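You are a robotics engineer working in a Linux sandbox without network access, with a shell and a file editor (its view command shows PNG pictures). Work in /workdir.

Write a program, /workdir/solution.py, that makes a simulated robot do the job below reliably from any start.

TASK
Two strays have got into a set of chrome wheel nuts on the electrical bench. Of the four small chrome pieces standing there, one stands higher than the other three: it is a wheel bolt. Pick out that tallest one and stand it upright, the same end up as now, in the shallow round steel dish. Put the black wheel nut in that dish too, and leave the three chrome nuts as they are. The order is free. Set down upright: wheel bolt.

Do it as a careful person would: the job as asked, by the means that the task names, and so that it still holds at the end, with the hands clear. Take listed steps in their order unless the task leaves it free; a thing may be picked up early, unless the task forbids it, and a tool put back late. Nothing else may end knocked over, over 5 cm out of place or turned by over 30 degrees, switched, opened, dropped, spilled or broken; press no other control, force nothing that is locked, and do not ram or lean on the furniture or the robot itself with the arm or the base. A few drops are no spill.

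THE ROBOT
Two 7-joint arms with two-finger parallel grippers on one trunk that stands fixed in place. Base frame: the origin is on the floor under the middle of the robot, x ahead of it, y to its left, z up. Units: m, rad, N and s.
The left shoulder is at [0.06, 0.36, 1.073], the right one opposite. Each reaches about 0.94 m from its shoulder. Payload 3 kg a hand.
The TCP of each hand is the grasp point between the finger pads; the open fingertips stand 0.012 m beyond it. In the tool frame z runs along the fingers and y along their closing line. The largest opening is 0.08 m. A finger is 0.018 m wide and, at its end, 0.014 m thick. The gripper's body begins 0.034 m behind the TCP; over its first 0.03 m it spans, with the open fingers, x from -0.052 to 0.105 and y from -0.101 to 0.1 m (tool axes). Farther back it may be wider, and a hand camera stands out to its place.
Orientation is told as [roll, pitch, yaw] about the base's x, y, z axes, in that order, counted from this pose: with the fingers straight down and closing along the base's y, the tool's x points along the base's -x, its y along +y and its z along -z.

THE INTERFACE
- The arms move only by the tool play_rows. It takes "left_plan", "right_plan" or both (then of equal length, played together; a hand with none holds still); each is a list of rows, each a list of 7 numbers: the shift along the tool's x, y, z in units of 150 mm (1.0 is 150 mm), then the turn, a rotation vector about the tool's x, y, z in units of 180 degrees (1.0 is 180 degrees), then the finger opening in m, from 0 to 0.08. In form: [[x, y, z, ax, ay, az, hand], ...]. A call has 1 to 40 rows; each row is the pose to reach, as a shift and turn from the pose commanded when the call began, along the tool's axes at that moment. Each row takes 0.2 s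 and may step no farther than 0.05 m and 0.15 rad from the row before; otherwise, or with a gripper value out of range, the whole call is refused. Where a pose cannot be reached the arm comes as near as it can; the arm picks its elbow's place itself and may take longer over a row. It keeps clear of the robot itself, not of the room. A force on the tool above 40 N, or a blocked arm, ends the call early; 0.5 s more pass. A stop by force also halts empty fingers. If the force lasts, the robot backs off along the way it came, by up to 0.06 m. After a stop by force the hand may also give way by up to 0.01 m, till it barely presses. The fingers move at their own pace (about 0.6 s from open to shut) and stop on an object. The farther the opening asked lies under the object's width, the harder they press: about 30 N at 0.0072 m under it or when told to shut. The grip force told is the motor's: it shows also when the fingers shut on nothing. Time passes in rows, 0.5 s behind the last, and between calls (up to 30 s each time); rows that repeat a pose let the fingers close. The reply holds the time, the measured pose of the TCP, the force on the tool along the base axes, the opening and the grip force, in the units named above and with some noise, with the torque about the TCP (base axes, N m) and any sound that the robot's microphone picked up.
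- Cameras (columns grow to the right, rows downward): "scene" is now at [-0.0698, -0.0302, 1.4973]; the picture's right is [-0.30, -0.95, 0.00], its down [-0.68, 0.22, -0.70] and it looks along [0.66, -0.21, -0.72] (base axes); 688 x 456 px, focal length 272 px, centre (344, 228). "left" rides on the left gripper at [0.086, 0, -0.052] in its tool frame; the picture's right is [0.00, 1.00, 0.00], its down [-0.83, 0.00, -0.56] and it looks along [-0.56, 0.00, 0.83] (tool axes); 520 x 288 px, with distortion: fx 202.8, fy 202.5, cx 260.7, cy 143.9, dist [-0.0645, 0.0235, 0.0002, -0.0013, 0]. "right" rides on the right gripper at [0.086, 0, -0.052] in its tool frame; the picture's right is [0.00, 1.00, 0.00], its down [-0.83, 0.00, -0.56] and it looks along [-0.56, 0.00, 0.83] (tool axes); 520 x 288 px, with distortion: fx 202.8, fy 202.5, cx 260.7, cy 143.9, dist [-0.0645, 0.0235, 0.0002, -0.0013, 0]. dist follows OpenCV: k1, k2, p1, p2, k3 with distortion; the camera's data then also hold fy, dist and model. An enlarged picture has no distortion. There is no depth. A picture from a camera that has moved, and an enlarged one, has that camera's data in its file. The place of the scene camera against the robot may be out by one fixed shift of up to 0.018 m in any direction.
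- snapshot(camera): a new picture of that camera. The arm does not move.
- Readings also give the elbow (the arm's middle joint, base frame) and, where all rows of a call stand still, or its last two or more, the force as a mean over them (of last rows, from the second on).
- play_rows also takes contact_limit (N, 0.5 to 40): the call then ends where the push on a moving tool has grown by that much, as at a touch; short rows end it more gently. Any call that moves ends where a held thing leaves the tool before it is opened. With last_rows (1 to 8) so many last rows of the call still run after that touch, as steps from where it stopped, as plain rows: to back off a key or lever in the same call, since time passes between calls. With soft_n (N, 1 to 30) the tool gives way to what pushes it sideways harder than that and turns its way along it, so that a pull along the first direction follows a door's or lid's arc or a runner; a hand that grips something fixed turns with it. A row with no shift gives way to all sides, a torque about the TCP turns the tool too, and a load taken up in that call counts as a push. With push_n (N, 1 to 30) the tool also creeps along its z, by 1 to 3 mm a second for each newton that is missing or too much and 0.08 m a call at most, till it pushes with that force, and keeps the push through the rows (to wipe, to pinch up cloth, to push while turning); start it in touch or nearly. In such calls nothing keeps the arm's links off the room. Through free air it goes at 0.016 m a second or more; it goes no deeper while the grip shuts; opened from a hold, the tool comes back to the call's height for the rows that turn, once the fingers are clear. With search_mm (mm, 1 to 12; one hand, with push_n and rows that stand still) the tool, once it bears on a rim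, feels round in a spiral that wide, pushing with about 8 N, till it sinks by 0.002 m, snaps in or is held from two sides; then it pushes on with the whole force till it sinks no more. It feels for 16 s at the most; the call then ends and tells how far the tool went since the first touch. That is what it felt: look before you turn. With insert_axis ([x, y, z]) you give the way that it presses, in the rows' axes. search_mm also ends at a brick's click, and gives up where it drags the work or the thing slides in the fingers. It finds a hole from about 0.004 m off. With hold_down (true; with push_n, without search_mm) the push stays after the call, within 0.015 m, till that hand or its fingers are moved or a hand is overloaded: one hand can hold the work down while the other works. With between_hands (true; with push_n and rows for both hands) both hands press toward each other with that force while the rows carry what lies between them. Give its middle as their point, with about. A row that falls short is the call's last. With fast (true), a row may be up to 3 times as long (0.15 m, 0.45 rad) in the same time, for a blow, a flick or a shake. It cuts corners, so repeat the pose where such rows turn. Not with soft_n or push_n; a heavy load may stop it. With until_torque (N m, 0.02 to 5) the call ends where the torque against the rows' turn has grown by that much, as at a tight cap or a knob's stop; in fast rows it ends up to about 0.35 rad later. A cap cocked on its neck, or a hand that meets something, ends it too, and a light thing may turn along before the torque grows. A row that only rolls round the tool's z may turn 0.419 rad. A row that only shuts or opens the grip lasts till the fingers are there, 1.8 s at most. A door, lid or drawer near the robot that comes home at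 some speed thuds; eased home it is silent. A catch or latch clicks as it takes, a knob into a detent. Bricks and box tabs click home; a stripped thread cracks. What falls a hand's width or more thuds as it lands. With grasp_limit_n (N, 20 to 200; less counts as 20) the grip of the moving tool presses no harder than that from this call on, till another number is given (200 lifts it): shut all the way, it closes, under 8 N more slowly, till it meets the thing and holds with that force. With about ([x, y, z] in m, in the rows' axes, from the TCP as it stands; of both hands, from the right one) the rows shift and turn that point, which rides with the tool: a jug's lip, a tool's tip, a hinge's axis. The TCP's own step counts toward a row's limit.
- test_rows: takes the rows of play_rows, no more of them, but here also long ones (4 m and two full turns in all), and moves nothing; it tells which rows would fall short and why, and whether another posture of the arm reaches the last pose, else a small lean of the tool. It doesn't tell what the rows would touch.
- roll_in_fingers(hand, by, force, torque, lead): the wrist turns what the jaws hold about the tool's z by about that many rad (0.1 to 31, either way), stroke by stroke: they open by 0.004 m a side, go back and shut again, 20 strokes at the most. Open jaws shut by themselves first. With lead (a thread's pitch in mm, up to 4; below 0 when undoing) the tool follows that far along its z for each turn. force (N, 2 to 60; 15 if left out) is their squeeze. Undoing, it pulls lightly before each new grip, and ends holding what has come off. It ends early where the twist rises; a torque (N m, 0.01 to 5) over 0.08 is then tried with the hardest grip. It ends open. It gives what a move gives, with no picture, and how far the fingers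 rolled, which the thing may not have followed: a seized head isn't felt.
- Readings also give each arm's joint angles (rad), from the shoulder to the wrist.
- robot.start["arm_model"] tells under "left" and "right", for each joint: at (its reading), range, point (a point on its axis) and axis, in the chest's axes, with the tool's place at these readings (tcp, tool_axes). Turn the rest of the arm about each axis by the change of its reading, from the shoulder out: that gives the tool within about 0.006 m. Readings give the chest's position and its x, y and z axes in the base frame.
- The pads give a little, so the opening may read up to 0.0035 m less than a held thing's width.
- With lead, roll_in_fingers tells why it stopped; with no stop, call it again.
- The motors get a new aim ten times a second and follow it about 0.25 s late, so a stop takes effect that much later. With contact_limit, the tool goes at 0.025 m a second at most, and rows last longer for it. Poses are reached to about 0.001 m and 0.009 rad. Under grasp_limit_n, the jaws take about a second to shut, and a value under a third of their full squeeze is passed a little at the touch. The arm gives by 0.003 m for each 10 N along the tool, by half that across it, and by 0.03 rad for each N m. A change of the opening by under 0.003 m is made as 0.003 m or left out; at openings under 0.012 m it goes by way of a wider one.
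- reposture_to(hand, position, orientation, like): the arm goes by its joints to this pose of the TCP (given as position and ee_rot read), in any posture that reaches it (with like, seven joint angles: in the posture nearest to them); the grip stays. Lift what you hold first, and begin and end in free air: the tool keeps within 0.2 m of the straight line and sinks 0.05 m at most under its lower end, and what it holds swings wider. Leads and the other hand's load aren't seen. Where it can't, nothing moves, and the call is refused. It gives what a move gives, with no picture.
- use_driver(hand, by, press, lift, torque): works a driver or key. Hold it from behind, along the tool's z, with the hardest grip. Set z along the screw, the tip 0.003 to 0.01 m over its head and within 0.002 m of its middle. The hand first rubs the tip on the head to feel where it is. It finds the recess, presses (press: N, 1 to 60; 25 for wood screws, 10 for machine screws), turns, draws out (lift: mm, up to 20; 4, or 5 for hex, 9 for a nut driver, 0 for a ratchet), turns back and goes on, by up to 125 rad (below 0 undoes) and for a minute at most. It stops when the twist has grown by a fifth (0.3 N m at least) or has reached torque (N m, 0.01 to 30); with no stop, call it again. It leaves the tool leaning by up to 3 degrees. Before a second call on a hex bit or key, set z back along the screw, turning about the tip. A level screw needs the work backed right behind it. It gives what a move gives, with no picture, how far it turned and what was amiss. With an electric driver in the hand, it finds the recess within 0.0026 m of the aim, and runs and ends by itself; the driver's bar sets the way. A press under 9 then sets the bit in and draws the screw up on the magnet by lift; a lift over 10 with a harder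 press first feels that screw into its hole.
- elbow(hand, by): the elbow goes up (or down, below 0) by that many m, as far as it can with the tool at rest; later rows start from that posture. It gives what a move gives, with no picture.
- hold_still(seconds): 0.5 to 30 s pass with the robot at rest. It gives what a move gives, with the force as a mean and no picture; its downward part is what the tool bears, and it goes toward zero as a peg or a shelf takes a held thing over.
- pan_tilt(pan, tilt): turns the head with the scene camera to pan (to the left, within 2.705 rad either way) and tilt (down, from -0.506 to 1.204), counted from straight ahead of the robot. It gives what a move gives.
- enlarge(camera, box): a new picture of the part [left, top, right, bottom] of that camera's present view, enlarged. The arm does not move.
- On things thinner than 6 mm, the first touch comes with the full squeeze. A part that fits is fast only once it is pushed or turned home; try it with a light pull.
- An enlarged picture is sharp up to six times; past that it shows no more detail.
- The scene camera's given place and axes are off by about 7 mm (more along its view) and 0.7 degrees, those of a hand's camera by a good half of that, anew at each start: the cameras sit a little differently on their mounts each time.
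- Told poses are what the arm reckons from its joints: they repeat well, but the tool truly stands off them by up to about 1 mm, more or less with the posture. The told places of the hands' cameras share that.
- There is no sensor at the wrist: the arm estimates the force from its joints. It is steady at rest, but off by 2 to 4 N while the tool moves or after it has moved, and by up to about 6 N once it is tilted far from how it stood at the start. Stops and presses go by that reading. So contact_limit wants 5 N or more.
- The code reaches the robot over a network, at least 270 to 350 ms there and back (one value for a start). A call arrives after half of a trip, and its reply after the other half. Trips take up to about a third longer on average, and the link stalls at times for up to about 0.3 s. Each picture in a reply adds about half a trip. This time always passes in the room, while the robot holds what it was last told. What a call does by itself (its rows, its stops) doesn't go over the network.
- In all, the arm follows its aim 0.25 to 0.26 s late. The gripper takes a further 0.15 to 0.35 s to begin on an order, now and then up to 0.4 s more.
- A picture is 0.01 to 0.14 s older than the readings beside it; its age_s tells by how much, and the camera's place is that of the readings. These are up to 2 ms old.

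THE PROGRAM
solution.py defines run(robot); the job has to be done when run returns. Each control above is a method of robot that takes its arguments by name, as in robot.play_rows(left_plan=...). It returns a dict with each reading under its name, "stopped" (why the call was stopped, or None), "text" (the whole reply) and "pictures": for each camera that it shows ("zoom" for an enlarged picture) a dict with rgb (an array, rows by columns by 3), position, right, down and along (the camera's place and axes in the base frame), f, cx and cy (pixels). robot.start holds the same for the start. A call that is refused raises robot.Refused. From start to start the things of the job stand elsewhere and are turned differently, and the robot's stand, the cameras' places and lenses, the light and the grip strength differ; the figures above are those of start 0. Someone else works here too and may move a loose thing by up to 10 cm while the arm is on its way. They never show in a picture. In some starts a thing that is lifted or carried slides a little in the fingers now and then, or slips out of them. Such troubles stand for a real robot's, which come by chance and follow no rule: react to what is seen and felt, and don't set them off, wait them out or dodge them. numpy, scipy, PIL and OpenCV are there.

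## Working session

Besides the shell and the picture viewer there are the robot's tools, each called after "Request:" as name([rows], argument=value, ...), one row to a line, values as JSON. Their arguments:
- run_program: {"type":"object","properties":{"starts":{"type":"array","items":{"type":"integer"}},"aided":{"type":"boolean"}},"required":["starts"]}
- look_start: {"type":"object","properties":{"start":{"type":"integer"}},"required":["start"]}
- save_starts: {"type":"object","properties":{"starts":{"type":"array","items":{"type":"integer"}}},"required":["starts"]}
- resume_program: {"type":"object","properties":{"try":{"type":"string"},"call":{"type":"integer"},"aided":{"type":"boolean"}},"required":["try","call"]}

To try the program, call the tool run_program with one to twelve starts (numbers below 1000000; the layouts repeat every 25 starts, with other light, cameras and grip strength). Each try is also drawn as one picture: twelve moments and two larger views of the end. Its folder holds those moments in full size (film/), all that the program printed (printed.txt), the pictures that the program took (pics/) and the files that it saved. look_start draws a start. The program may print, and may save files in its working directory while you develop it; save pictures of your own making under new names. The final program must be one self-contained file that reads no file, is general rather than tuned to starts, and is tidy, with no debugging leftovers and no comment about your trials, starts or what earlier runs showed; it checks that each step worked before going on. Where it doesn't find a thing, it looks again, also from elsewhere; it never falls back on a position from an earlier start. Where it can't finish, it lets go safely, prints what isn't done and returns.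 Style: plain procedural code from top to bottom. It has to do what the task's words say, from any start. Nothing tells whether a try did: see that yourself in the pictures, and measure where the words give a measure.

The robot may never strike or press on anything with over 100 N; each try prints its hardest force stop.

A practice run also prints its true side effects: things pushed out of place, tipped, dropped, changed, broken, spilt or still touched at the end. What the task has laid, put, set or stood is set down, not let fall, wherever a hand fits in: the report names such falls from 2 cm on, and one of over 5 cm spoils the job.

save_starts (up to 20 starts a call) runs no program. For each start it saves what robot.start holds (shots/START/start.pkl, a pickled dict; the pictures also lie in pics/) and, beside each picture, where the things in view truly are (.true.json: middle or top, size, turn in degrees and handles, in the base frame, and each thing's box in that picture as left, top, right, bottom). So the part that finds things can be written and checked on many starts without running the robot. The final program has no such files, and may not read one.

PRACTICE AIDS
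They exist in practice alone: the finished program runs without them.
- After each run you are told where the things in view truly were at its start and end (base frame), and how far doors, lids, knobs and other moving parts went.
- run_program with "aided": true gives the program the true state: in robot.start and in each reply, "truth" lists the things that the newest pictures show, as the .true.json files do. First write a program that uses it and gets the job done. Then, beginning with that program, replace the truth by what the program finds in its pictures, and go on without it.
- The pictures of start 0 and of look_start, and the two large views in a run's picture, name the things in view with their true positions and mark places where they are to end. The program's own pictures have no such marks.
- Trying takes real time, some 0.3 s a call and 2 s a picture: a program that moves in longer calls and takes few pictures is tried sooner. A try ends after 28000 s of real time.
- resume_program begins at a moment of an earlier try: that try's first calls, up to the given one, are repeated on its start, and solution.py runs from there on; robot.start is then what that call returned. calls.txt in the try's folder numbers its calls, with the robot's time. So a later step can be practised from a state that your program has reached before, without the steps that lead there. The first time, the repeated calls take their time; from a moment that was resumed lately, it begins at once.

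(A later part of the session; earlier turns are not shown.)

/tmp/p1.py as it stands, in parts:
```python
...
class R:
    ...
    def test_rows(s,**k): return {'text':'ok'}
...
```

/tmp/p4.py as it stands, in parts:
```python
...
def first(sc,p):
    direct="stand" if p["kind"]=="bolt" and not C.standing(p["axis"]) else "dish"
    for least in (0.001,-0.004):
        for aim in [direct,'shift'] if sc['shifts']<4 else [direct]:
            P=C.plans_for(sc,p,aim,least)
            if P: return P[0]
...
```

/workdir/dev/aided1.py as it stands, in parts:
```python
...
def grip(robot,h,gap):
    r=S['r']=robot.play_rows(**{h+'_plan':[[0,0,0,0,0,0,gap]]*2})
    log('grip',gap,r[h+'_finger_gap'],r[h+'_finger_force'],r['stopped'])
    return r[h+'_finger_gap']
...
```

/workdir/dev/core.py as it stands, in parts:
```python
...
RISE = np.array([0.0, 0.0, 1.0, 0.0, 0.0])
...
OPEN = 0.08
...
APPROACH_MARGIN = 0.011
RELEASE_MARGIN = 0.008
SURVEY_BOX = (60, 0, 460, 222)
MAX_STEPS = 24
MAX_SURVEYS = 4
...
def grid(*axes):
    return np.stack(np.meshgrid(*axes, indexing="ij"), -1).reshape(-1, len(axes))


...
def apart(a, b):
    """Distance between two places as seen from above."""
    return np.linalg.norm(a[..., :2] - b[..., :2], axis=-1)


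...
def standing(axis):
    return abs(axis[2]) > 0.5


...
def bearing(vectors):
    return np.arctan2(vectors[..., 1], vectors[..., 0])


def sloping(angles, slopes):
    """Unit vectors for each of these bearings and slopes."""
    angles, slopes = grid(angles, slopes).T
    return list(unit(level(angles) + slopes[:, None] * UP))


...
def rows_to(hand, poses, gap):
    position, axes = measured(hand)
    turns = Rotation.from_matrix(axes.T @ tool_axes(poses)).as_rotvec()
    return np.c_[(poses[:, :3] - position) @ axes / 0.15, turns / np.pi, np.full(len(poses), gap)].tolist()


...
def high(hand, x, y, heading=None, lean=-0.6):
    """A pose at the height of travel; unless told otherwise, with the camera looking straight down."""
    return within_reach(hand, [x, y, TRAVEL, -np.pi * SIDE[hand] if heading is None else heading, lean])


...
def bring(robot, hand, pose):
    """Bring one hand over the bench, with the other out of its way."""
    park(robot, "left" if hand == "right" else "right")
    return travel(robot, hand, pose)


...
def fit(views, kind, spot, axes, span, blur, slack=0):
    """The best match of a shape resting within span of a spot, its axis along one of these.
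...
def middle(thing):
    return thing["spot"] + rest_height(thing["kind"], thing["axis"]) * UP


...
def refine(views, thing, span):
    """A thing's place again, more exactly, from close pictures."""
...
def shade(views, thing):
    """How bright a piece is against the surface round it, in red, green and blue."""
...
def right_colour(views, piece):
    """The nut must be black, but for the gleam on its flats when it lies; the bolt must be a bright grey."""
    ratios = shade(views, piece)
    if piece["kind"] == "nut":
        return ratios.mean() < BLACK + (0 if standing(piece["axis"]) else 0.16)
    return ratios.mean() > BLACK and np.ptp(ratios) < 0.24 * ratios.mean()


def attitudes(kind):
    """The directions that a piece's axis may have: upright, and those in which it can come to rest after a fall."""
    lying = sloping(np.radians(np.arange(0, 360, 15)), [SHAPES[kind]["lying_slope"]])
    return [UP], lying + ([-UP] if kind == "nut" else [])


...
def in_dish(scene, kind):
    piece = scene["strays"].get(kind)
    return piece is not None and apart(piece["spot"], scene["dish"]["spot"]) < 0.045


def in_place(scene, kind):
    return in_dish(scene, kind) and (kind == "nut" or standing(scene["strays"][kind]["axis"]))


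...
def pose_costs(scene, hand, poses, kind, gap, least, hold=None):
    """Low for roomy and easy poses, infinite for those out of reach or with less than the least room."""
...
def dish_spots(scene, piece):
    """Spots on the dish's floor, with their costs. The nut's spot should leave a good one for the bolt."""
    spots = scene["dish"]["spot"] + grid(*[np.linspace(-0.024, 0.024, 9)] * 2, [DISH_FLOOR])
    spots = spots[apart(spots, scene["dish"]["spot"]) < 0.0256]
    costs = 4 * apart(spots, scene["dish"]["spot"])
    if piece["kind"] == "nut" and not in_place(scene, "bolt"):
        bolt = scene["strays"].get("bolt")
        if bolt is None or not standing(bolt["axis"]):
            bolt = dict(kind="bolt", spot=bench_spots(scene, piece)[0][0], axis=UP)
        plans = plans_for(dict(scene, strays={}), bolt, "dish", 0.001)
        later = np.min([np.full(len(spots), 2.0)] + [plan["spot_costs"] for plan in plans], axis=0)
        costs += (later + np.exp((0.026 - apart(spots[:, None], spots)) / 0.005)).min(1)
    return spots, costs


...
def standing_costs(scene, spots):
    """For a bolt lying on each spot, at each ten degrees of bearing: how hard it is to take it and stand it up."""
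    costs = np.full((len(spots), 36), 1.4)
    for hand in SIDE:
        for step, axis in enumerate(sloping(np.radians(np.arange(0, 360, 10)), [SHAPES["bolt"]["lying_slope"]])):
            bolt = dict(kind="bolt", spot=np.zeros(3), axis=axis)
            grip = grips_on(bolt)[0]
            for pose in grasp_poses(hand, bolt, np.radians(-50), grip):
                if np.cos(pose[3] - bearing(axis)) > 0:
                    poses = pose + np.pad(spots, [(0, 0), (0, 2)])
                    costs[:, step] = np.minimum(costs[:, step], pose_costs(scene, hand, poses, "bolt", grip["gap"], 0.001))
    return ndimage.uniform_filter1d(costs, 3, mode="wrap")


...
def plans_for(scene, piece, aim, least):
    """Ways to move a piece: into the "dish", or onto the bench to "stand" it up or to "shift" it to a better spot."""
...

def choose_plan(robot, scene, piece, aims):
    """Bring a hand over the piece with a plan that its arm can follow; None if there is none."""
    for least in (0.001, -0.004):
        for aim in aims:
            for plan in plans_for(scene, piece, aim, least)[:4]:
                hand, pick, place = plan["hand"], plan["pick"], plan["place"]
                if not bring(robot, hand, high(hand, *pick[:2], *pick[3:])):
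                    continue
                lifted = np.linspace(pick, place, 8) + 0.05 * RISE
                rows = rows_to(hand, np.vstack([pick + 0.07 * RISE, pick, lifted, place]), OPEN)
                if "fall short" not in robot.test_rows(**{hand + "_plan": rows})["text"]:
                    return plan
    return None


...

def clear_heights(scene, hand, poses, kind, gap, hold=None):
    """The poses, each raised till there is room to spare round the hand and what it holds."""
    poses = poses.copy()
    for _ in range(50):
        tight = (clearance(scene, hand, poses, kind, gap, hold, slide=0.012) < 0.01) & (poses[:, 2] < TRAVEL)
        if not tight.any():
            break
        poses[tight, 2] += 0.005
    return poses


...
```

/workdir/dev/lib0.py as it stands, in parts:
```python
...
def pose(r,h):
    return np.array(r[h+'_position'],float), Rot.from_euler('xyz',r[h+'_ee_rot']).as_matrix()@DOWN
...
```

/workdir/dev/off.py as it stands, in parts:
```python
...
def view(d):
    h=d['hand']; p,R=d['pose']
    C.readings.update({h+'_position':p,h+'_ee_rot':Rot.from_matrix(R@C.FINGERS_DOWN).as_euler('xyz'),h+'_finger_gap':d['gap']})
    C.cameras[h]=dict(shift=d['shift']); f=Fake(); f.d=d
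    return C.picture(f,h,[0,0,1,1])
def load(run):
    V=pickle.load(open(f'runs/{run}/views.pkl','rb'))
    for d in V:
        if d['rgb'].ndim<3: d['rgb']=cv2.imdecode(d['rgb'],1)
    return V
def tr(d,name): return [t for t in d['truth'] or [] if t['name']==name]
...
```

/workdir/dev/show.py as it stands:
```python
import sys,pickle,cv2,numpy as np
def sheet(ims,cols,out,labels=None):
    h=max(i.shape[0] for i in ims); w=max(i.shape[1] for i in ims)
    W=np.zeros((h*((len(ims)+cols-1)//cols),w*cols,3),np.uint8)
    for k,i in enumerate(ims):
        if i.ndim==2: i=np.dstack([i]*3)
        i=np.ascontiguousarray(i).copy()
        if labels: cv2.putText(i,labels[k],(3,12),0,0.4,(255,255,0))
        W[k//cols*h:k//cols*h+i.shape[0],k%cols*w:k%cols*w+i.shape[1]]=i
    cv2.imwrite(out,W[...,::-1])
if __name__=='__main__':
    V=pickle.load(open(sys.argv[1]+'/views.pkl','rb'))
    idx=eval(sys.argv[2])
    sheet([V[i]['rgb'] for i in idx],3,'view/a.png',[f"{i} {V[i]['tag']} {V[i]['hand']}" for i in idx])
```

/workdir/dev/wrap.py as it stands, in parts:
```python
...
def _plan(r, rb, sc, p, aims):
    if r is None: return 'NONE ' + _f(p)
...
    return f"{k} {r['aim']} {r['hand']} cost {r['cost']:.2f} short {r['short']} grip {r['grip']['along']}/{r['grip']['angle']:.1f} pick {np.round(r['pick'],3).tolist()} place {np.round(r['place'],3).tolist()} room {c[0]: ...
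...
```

```bash
cd /workdir; cat dev/off.py; echo ------; cat /tmp/q5.py; echo ------; ls runs; ls -d runs/022*; cat dev/build.sh; cat dev/brief.sh
```

```text
import sys,time,pickle,glob; sys.path.insert(0,'dev')
import numpy as np, cv2, core as C
from show import sheet
from scipy import ndimage
from scipy.spatial.transform import Rotation as Rot
class Fake:
    def enlarge(s,**k): return {'pictures':{'zoom':dict(s.d['cam'],rgb=s.d['rgb'])}}
def view(d):
    h=d['hand']; p,R=d['pose']
    C.readings.update({h+'_position':p,h+'_ee_rot':Rot.from_matrix(R@C.FINGERS_DOWN).as_euler('xyz'),h+'_finger_gap':d['gap']})
    C.cameras[h]=dict(shift=d['shift']); f=Fake(); f.d=d
    return C.picture(f,h,[0,0,1,1])
def load(run):
    V=pickle.load(open(f'runs/{run}/views.pkl','rb'))
    for d in V:
        if d['rgb'].ndim<3: d['rgb']=cv2.imdecode(d['rgb'],1)
    return V
def tr(d,name): return [t for t in d['truth'] or [] if t['name']==name]
def hm(H,k=3):
    c=cv2.applyColorMap(np.clip(H/0.2*255,0,255).astype('u1'),cv2.COLORMAP_TURBO)[...,::-1]*(H>0)[...,None]
    return cv2.resize(c[::-1,::-1].astype('u1'),None,fx=k,fy=k,interpolation=cv2.INTER_NEAREST)
def fmt(t): return None if t is None else f"{t['kind']}@{np.round(t['spot'],4).tolist()} ax{np.round(t['axis'],2).tolist()} s{t['score']:.2f}"
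------
import sys; sys.path.insert(0,'/workdir/dev')
from off import *
import multiprocessing as mp
def job(run):
    V=load(run); out=[]; i=0
    while i+2<len(V):
        if not all(V[i+k]['tag'] in('confirm','inspect_dish') for k in range(3)): i+=1; continue
        W=[view(V[i+k]) for k in range(3)]; tag=V[i]['tag']; i+=3
        # the point that the views look at
        P=[]
        for w in W:
            h,wd=w['grey'].shape; d=np.r_[(np.array([wd/2,h/2])-w['centre'])/w['f'],1]@w['axes']; P.append(w['eye']+d*(0.88-w['eye'][2])/d[2])
        sp=np.r_[np.median(P,0)[:2],0.86]
        T=[t for k in range(3) for t in tr(V[i-3+k],'wheel bolt')]
        near=T and np.hypot(*(np.array(T[0]['centre'][:2])-sp[:2]))<0.05
        lying=bool(near and T[0]['tilt']>50)
        seeds=[sp] if tag=='confirm' else sp+C.grid([-0.026,0,0.026],[-0.026,0,0.026],[0.014])
        ax=C.attitudes('bolt',True)[1:]
        p=max((C.fit(W,'bolt',s,ax,0.014,0.0012) for s in seeds),key=lambda p:p['score']); s0=p['score']; p=C.refine(W,p,0.004)
        best=max([p['score']]+[C.refine(W,dict(p,axis=a),0.006)['score'] for a in C.sloping([C.bearing(p['axis'])],[-0.5,-0.3,0.1,0.3,0.5])])
        out.append((lying,bool(near),tag,round(s0,2),round(best,2),bool(C.right_colour(W,p)),run,i-3,np.round(p['spot'][:2],2).tolist()))
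    return out
if __name__=='__main__':
    runs=['016_start56','017_start53','018_start53','019_start56','020_start56','014_start29','014_start32','014_start30','014_start33','014_start25','013_start7','013_start12']
    R=sum(mp.Pool(2).map(job,runs,1),[])
    print('true',sorted(r[4] for r in R if r[0]), 'coarse',sorted(r[3] for r in R if r[0]))
    for r in sorted([r for r in R if not r[0]],key=lambda r:-r[4])[:16]: print(r)
    print(len(R))
------
002_start0
003_start0
004_start4
005_start2
005_start4
006_start0
006_start1
006_start10
006_start11
006_start3
006_start5
006_start6
006_start7
006_start8
006_start9
007_start25
007_start28
007_start31
007_start37
007_start38
007_start39
008_start0
008_start1
008_start3
008_start6
009_start6
010_start0
010_start1
011_start2
011_start26
011_start3
011_start4
011_start5
011_start6
012_start4
013_start10
013_start11
013_start12
013_start13
013_start14
013_start26
013_start28
013_start7
013_start8
013_start9
014_start25
014_start29
014_start30
014_start32
014_start33
015_start50
015_start51
015_start52
015_start53
015_start54
015_start55
015_start56
015_start59
015_start60
015_start61
016_start56
017_start53
018_start53
019_start56
020_start56
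021_start76
021_start77
021_start79
021_start80
021_start84
021_start85
022_start76
022_start77
022_start79
022_start80
022_start84
022_start85
runs/022_start76
runs/022_start77
runs/022_start79
runs/022_start80
runs/022_start84
runs/022_start85
#!/bin/bash
cd /workdir; (cat dev/core.py; [ -n "$1" ] && echo "_OPT = $1"; cat dev/wrap.py; [ -n "$2" ] && cat $2) > solution.py; python3 -m py_compile solution.py && rm -rf __pycache__
#!/bin/bash
for d in "$@"; do echo "== $d"; grep -E "choose_plan|left the tool|lower|pick_up NONE|look_again False|REFUSED|TEST|Error|FORCED|drag|search_near None|calibrate.*False|identify (nut|bolt).*ax\[[^]]*, -|truth [0-9]{2,}.*, ([0-9]{2,})\)|above|block|survey NONE" $d/log.txt | sed -E 's/ ax\[0.0, 0.0, 1.0\]//g; s/ \[[0-9.]+s v([0-9]+)\]/ v\1/; s/STOP stopped in //; s/; the commanded.*//; s/ short 0.0//; s/ grip 0.0\/0.0//; s/pick \[.*, (.*)\] place \[.*, (.*)\] room/L \1 \2 room/;  s/ shade.*//; s/ F \[.*//; s/^ *[0-9.]+ +//; s/choose_plan //; s/identify /id /; s/: the held thing left the tool/ SLIP/; s/FORCED DROP (\w+).*/DROP \1/; s/, 0.86\]/]/; s/ cost [0-9.]+//' | tr '\n' '|' | cut -c1-${W:-1500}; echo; done
```

```bash
cd /workdir; cat dev/wrap.py; cat dev/x_drop.py; for s in 84 85; do W=2500 dev/brief.sh runs/022_*$s*; done
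```

```text
# ================= practice wrapper =================
import pickle as _pk, time as _tm, traceback as _tb
_LOG = open('log.txt', 'w'); _V = []; _T = {}; _E = []
_OPT = globals().get('_OPT', {})
def _log(*a): print(f"{readings.get('clock',0):6.1f}", *a, file=_LOG, flush=True)
def _f(t): return None if t is None else f"{t['kind']}@{np.round(t['spot'],4).tolist()} ax{np.round(t['axis'],2).tolist()} s{t['score']:.2f}"
class _Proxy:
    def __init__(s, r): s.r = r; s.start = r.start; s.Refused = r.Refused
    def __getattr__(s, n):
        def call(**k):
            try: z = getattr(s.r, n)(**k)
            except s.Refused as e: _log('   REFUSED', n, str(e)[:200]); raise
            if n == 'reposture_to' and _OPT.get('joints'): _log('   repo', np.round(k['like'], 2).tolist(), z[k['hand'] + '_joint angles'])
            if z.get('stopped'): _log('   STOP', z['stopped'][:90])
            if n == 'test_rows' and 'short' in z['text']: _log('   TEST', z['text'][:200])
            if n == 'enlarge':
                h = k['camera']; _V.append(dict(tag=_T.get('tag'), hand=h, cam={a: b for a, b in z['pictures']['zoom'].items() if a != 'rgb'}, rgb=z['pictures']['zoom']['rgb'], pose=measured(h), gap=readings[h + '_finger_gap'], truth=z.get('truth'), shift=cameras[h]['shift'], box=k['box']))
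                for t in z.get('truth') or []:
                    if t['name'] in ('wheel bolt', 'black wheel nut', 'top dish'):
                        new = (t.get('centre', t.get('top')), t.get('tilt'))
                        if _T.get(t['name']) != new: _log('   truth', len(_V) - 1, t['name'], new)
                        _T[t['name']] = new
            return z
        return call
def _watch(name, show):
    fn = globals()[name]
    def w(*a, **k):
        old = _T.get('tag'); t = _tm.process_time()
        if name in ('survey', 'inspect_dish', 'pick_up', 'transfer', 'calibrate', 'search_near', 'confirm'): _T['tag'] = name
        r = fn(*a, **k); _T['tag'] = old
        m = show(r, *a, **k)
        if m: _log(name, m, f"[{_tm.process_time()-t:.1f}s v{len(_V)-1}]")
        return r
    globals()[name] = w
def _scene(r, *a):
    if r is None: return 'NONE'
    _E.append(dict(r, field=None, strays=dict(r['strays']), H=((r['field'] < 0) * np.arange(56)).max(2).astype('u1')))
    return f"{_f(r['dish'])} front {r['front']:.3f} | " + ' | '.join(_f(t) for t in r['strays'].values())
_watch('survey', _scene)
_watch('calibrate', lambda r, rb, h: f"{h} {np.round(cameras[h]['shift']*1000,1)} {cameras[h]['calibrated']}")
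_watch('candidates', lambda r, v, k, s, *a: f"{len(s)} seeds: " + ' | '.join(_f(t) for t in r[:3]) if len(s) > 1 else None)
_watch('identify', lambda r, v, k, s: (_f(r) + f' shade {np.round(shade(v, r), 2).tolist()}' + f" asnut {refine(v, dict(r, kind='nut', axis=UP), 0.014)['score']:.2f}") if r else 'none ' + k)
_watch('inspect_dish', lambda r, *a: str(_f(r[0])))
_watch('refine', lambda r, v, t, s: _f(r) + f" moved {1000*apart(r['spot'],t['spot']):.1f}" if len(v) == 1 else None)
def _plan(r, rb, sc, p, aims):
    if r is None: return 'NONE ' + _f(p)
    k = p['kind']; h = hold_of(p, r['pick'], r['grip'])
    c = [1000 * clearance(sc, r['hand'], q[None], k, h['width'] + m, hh)[0] for q, m, hh in ((r['pick'], r['grip']['gap'] - h['width'], None), (r['place'], RELEASE_MARGIN, h))]
    return f"{k} {r['aim']} {r['hand']} cost {r['cost']:.2f} short {r['short']} grip {r['grip']['along']}/{r['grip']['angle']:.1f} pick {np.round(r['pick'],3).tolist()} place {np.round(r['place'],3).tolist()} room {c[0]:.1f} {c[1]:.1f}"
_watch('choose_plan', _plan)
_watch('route', lambda r, *a: f"{len(r)} rows z " + ' '.join(f"{1000*(z-BENCH):.0f}" for z in r[::3, 2]))
_watch('follow', lambda r, rb, h, g, gap, **k: None if r else f"FAIL {h} miss {np.round(pose_now(h)-g[-1],4).tolist()} gap {readings[h+'_finger_gap']} F {readings[h+'_wrist_force']} {k} J {readings[h+'_joint angles'] if not readings['stopped'] else ''}")
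_watch('set_fingers', lambda r, rb, h, g: f"{g:.3f} -> {r}")
_watch('pick_up', lambda r, *a: 'ok' if r is not None else 'NONE')
_watch('lower', lambda r, rb, h, p, past: f"{r} dz {1000*(pose_now(h)[2]-p[2]):.1f} F {readings[h+'_wrist_force']}")
_watch('transfer', lambda r, *a: str(r))
_watch('look_again', lambda r, *a: str(r))
globals().update(_OPT.get('set', {}))
_watch('search_near', lambda r, *a: str(_f(r)))
_watch('confirm', lambda r, *a: None)
_run = run
def run(robot):
    try:
        _run(_Proxy(robot))
    except Exception:
        _log(_tb.format_exc()); print('EXCEPTION', _tb.format_exc()[-400:])
    finally:
        _log('END'); _pk.dump([dict(v, rgb=cv2.imencode('.jpg', v['rgb'], [cv2.IMWRITE_JPEG_QUALITY, 98])[1]) for v in _V], open('views.pkl', 'wb')); _pk.dump(_E, open('scenes.pkl', 'wb'))

_carry = carry
_dropped = set()
def carry(robot, scene, hand, hold, end):
    kind = hold['kind']
    if kind in _dropped or kind not in _OPT['drop']:
        return _carry(robot, scene, hand, hold, end)
    rng = np.random.default_rng(int(readings['clock'] * 100))
    poses = route(scene, hand, hold, pose_now(hand), end)
    where = _OPT['drop'][kind]
    if where == 'bench':
        ok = np.flatnonzero(apart(poses, scene['dish']['spot']) > 0.095)
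        poses = poses[:max(3, int(rng.uniform(0.3, 1) * ok.max()))]
    if not follow(robot, hand, poses, 0.0): return False
    _dropped.add(kind)
    for _ in range(200):
        p = poses[-1].copy(); p[3] += rng.uniform(-1.4, 1.4); p[4] += rng.choice([-1, 1]) * 0.7
        if where == 'dish': p[:2] = scene['dish']['spot'][:2] + rng.normal(0, 0.012, 2)
        p = clear_heights(scene, hand, p[None], kind, 0.04, hold)[0]
        if abs(p[4]) < 1.1 and stretch(hand, p) < REACH and -3.5 < twist(hand, p) < 1.9: break
    move(robot, hand, np.r_[poses[-1][:2], max(p[2], poses[-1][2]) + 0.03, poses[-1][3:]], 0.0)
    move(robot, hand, p + 0.03 * RISE, 0.0); move(robot, hand, p, 0.0)
    set_fingers(robot, hand, 0.04); move(robot, hand, p + 0.03 * RISE, 0.04); set_fingers(robot, hand, 0.0); _log('FORCED DROP', kind, np.round(p, 3).tolist())
    return False
== runs/022_start84
nut dish right L -0.349 -0.349 room 48.2 11.5 v34|pick_up NONE v35|nut dish right L -0.349 -0.349 room 36.9 11.4 v41|lower True dz -0.2|bolt dish left L -0.349 -0.349 room 20.9 12.5 v47|DROP bolt|truth 50 wheel bolt ([0.804, -0.02, 0.882], 96)|id bolt@[0.8041, -0.0201, 0.874] ax[-0.93, 0.35, -0.1] s0.43|bolt shift right grip 0.012/0.0 L -0.175 -0.175 room -3.9 16.2 v52|truth 54 wheel bolt ([0.801, -0.022, 0.883], 100)|row 7 (right hand) SLIP|truth 55 wheel bolt ([0.797, -0.01, 0.882], 96)|search_near None v63|look_again False v63|

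== runs/022_start85
nut dish right L -0.262 -0.262 room 43.6 8.8 v34|lower True dz 0.3|bolt dish right L -0.262 -0.262 room 33.1 13.7 v40|DROP bolt|truth 43 wheel bolt ([0.773, -0.058, 0.882], 96)|search_near None v48|look_again False v48|
```

```bash
cd /workdir; cat > /tmp/q7.py <<'E'
import sys; sys.path.insert(0,'/workdir/dev')
from off import *
import multiprocessing as mp
def job(run):
    V=load(run); out=[]; i=0
    while i+2<len(V):
        if not all(V[i+k]['tag']=='inspect_dish' for k in range(3)): i+=1; continue
        W=[view(V[i+k]) for k in range(3)]; i+=3
        D=[t for k in range(3) for t in tr(V[i-3+k],'top dish')]
        if not D: continue
        dc=np.array(D[0].get('centre',D[0].get('top'))); 
        dish=C.refine(W,dict(kind='dish',spot=np.r_[dc[:2],0.86],axis=C.UP),0.03)
        T=[t for k in range(3) for t in tr(V[i-3+k],'wheel bolt')]
        near=T and np.hypot(*(np.array(T[0]['centre'][:2])-dc[:2]))<0.05
        lying=bool(near and T[0]['tilt']>20)
        seeds=dish['spot']+C.grid([-0.026,0,0.026],[-0.026,0,0.026],[0.014])
        ax=C.attitudes('bolt')[1]
        P=sorted((C.fit(W,'bolt',s,ax,0.014,0.0012) for s in seeds),key=lambda p:-p['score'])
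        p=P[0]; s0=p['score']; col0=np.round(C.shade(W,p),2).tolist(); p=C.refine(W,p,0.004)
        best=max([p['score']]+[C.refine(W,dict(p,axis=a),0.006)['score'] for a in C.sloping([C.bearing(p['axis'])],[-0.5,-0.3,0.1,0.3,0.5])])
        out.append((lying,bool(near),round(float(s0),2),round(float(best),2),col0,bool(C.right_colour(W,P[0])),run,i-3,np.round(C.middle(p),3).tolist(),(T[0]['centre'],T[0]['tilt']) if T else None))
    return out
if __name__=='__main__':
    runs=[r[5:] for r in sorted(glob.glob('runs/022*')+glob.glob('runs/021*'))]
    R=sum(mp.Pool(2).map(job,runs,1),[])
    for r in R:
        if r[0]: print(r[2:])
    print()
    for r in sorted([r for r in R if not r[0]],key=lambda r:-r[3])[:8]: print(r[1:])
    print(len(R))
E
OMP_NUM_THREADS=1 python3 /tmp/q7.py
```

```text
(0.44, 0.48, [0.69, 0.68, 0.66], True, '022_start76', 43, [0.733, -0.169, 0.882], ([0.731, -0.168, 0.882], 96))
(0.31, 0.39, [0.61, 0.61, 0.61], True, '022_start77', 43, [0.742, 0.029, 0.882], ([0.743, 0.031, 0.882], 96))
(0.45, 0.58, [0.67, 0.67, 0.64], True, '022_start79', 73, [0.815, -0.049, 0.882], ([0.815, -0.051, 0.882], 96))
(0.43, 0.55, [0.66, 0.65, 0.64], True, '022_start79', 77, [0.814, -0.05, 0.882], ([0.814, -0.052, 0.882], 96))
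(0.4, 0.57, [0.65, 0.65, 0.63], True, '022_start79', 81, [0.812, -0.051, 0.882], ([0.812, -0.054, 0.882], 96))
(0.42, 0.45, [0.61, 0.61, 0.6], True, '022_start79', 86, [0.796, -0.031, 0.882], ([0.795, -0.033, 0.882], 96))
(0.4, 0.45, [0.6, 0.6, 0.6], True, '022_start79', 90, [0.797, -0.031, 0.882], ([0.795, -0.033, 0.882], 96))
(0.38, 0.44, [0.61, 0.6, 0.6], True, '022_start79', 94, [0.796, -0.031, 0.882], ([0.795, -0.033, 0.882], 96))
(0.38, 0.46, [0.56, 0.56, 0.56], True, '022_start79', 98, [0.796, -0.03, 0.882], ([0.795, -0.033, 0.882], 96))
(0.38, 0.44, [0.56, 0.56, 0.55], True, '022_start79', 102, [0.796, -0.03, 0.882], ([0.795, -0.033, 0.882], 96))
(0.36, 0.43, [0.66, 0.64, 0.63], True, '022_start79', 107, [0.796, -0.033, 0.882], ([0.795, -0.035, 0.882], 96))
(0.27, 0.27, [0.64, 0.64, 0.63], True, '022_start80', 54, [0.79, -0.066, 0.882], ([0.724, -0.024, 0.899], 32))
(0.31, 0.43, [0.62, 0.61, 0.6], True, '022_start84', 50, [0.804, -0.02, 0.882], ([0.804, -0.02, 0.882], 96))
(0.33, 0.37, [0.52, 0.52, 0.52], True, '022_start84', 55, [0.798, -0.01, 0.882], ([0.797, -0.01, 0.882], 96))
(0.27, 0.33, [0.55, 0.54, 0.54], True, '022_start85', 43, [0.773, -0.06, 0.882], ([0.773, -0.058, 0.882], 96))

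(False, 0.25, 0.28, [0.69, 0.67, 0.66], True, '021_start79', 55, [0.801, -0.006, 0.882], ([0.76, 0.273, 0.884], 0))
(False, 0.28, 0.27, [0.7, 0.69, 0.68], True, '022_start80', 38, [0.776, -0.055, 0.882], ([0.644, -0.071, 0.884], 0))
(False, 0.27, 0.27, [0.61, 0.61, 0.61], True, '022_start80', 43, [0.777, -0.054, 0.882], ([0.659, -0.071, 0.884], 0))
(False, 0.26, 0.27, [0.65, 0.65, 0.65], True, '022_start84', 45, [0.835, 0.001, 0.882], ([0.68, 0.211, 0.884], 0))
(False, 0.28, 0.26, [0.7, 0.71, 0.71], True, '021_start85', 38, [0.818, -0.048, 0.882], ([0.652, 0.108, 0.884], 0))
(False, 0.26, 0.26, [0.7, 0.71, 0.71], True, '022_start79', 60, [0.834, -0.005, 0.882], ([0.76, 0.273, 0.884], 0))
(False, 0.27, 0.25, [0.63, 0.63, 0.64], True, '021_start84', 38, [0.836, -0.001, 0.882], ([0.68, 0.211, 0.884], 0))
(False, 0.24, 0.25, [0.58, 0.6, 0.6], True, '022_start85', 38, [0.826, -0.051, 0.882], ([0.652, 0.108, 0.884], 0))
43
```

```bash
cd /workdir; cp dev/core.py dev/core_v3.py; python3 - <<'E'
import re
s=open('dev/core.py').read()
old=s[s.index('def choose_plan('):s.index('def clear_heights(')]
new='''def choose_plan(robot, scene, piece, aims, least):
    """Bring a hand over the piece with a plan that its arm can follow; None if there is none."""
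    for aim in aims:
        for plan in plans_for(scene, piece, aim, least)[:4]:
            hand, pick, place = plan["hand"], plan["pick"], plan["place"]
            if not bring(robot, hand, high(hand, *pick[:2], *pick[3:])):
                continue
            lifted = np.linspace(pick, place, 8) + 0.05 * RISE
            rows = rows_to(hand, np.vstack([pick + 0.07 * RISE, pick, lifted, place]), OPEN)
            if "fall short" not in robot.test_rows(**{hand + "_plan": rows})["text"]:
                return plan
    return None


def next_plan(robot, scene, undone):
    """The plan for the next move, or None.

    A lying bolt is stood up on the bench first. Where there is no direct way, a piece is shifted to a free spot.
    A bolt that lies in the dish comes out before all else, and the nut makes way for it if that helps.
    """
    strays, moves = scene["strays"], []
    for kind in [kind for kind in undone if kind in strays]:
        direct = "stand" if kind == "bolt" and not standing(strays[kind]["axis"]) else "dish"
        moves += [(kind, [direct, "shift"] if scene["shifts"] < 4 else [direct], least) for least in (FREE, TIGHT)]
    if in_dish(scene, "bolt") and not in_place(scene, "bolt"):
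        moves.sort(key=lambda option: option[0] != "bolt")
        if in_dish(scene, "nut") and plans_for(dict(scene, strays={}), strays["bolt"], "shift", TIGHT):
            moves[1:1] = [("nut", ["shift"], least) for least in (FREE, TIGHT)]
    for kind, aims, least in moves:
        plan = choose_plan(robot, scene, strays[kind], aims, least)
        if plan:
            return dict(plan, kind=kind)
    return None


'''
s=s.replace(old,new)
s=s.replace('RELEASE_MARGIN = 0.008\n','RELEASE_MARGIN = 0.008\nFREE, TIGHT = 0.001, -0.004  # least room round the hand for a grip: as wished, and as a last resort\n')
s=s.replace('bolt, "dish", 0.001)','bolt, "dish", FREE)').replace('grip["gap"], 0.001))','grip["gap"], FREE))')
open('dev/core.py','w').write(s)
w=open('dev/wrap.py').read().replace('def _plan(r, rb, sc, p, aims):','def _plan(r, rb, sc, p, aims, least):')
open('dev/wrap.py','w').write(w)
E
awk 'length>120{print FILENAME": "FNR": "length": "$0}' dev/core.py; python3 -m pyflakes dev/core.py 2>&1 | head
```

```text
dev/core.py: 535: 127:     seeds = seeds[(apart(seeds, point) < 0.14) & (apart(seeds, scene["dish"]["spot"]) > 0.05) & (seeds[:, 0] > scene["front"])]
dev/core.py: 736: 125:     return dict(kind=piece["kind"], middle=(middle(piece) - pose[:3]) @ axes, axis=piece["axis"] @ axes, width=grip["width"])
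dev/core.py: 784: 122:                     costs[:, step] = np.minimum(costs[:, step], pose_costs(scene, hand, poses, "bolt", grip["gap"], FREE))
dev/core.py: 807: 128:     later = standing_costs(scene, spots) if aim == "shift" and lying and piece["kind"] == "bolt" else np.zeros((len(spots), 36))
dev/core.py: 877: 122:     corners = grid(np.arange(scene["front"] + 0.04, max(start[0], end[0]) + 0.05, 0.02), np.linspace(start[1], end[1], 9))
python3.13: No module named pyflakes
```

```bash
cd /workdir; python3 - <<'E'
s=open('dev/core.py').read()
def rep(a,b):
    global s
    assert s.count(a)==1,a
    s=s.replace(a,b)
rep('''    seeds = seeds[(apart(seeds, point) < 0.14) & (apart(seeds, scene["dish"]["spot"]) > 0.05) & (seeds[:, 0] > scene["front"])]
''','''    on_bench = (seeds[:, 0] > scene["front"]) & (apart(seeds, scene["dish"]["spot"]) > 0.05)
    seeds = seeds[on_bench & (apart(seeds, point) < 0.14)]
''')
rep('''    return dict(kind=piece["kind"], middle=(middle(piece) - pose[:3]) @ axes, axis=piece["axis"] @ axes, width=grip["width"])
''','''    return dict(kind=piece["kind"], width=grip["width"],
                middle=(middle(piece) - pose[:3]) @ axes, axis=piece["axis"] @ axes)
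''')
rep('''                    poses = pose + np.pad(spots, [(0, 0), (0, 2)])
                    costs[:, step] = np.minimum(costs[:, step], pose_costs(scene, hand, poses, "bolt", grip["gap"], FREE))
''','''                    taking = pose_costs(scene, hand, pose + np.pad(spots, [(0, 0), (0, 2)]), "bolt", grip["gap"], FREE)
                    costs[:, step] = np.minimum(costs[:, step], taking)
''')
rep('''    later = standing_costs(scene, spots) if aim == "shift" and lying and piece["kind"] == "bolt" else np.zeros((len(spots), 36))
''','''    to_be_stood = aim == "shift" and lying and piece["kind"] == "bolt"
    later = standing_costs(scene, spots) if to_be_stood else np.zeros((len(spots), 36))
''')
rep('''    corners = grid(np.arange(scene["front"] + 0.04, max(start[0], end[0]) + 0.05, 0.02), np.linspace(start[1], end[1], 9))
''','''    depths = np.arange(scene["front"] + 0.04, max(start[0], end[0]) + 0.05, 0.02)
    corners = grid(depths, np.linspace(start[1], end[1], 9))
''')
open('dev/core.py','w').write(s)
import ast,re
t=ast.parse(s)
names=[n.name for n in t.body if isinstance(n,ast.FunctionDef)]+[x.id for n in t.body if isinstance(n,ast.Assign) for tg in n.targets for x in ast.walk(tg) if isinstance(x,ast.Name)]
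print([n for n in names if len(re.findall(r'\b'+n+r'\b',s))<2])
E
awk 'length>120{print FILENAME": "FNR": "length": "$0}' dev/core.py; dev/build.sh; tail -3 solution.py
```

```text
[]
        _log(_tb.format_exc()); print('EXCEPTION', _tb.format_exc()[-400:])
    finally:
        _log('END'); _pk.dump([dict(v, rgb=cv2.imencode('.jpg', v['rgb'], [cv2.IMWRITE_JPEG_QUALITY, 98])[1]) for v in _V], open('views.pkl', 'wb')); _pk.dump(_E, open('scenes.pkl', 'wb'))
```

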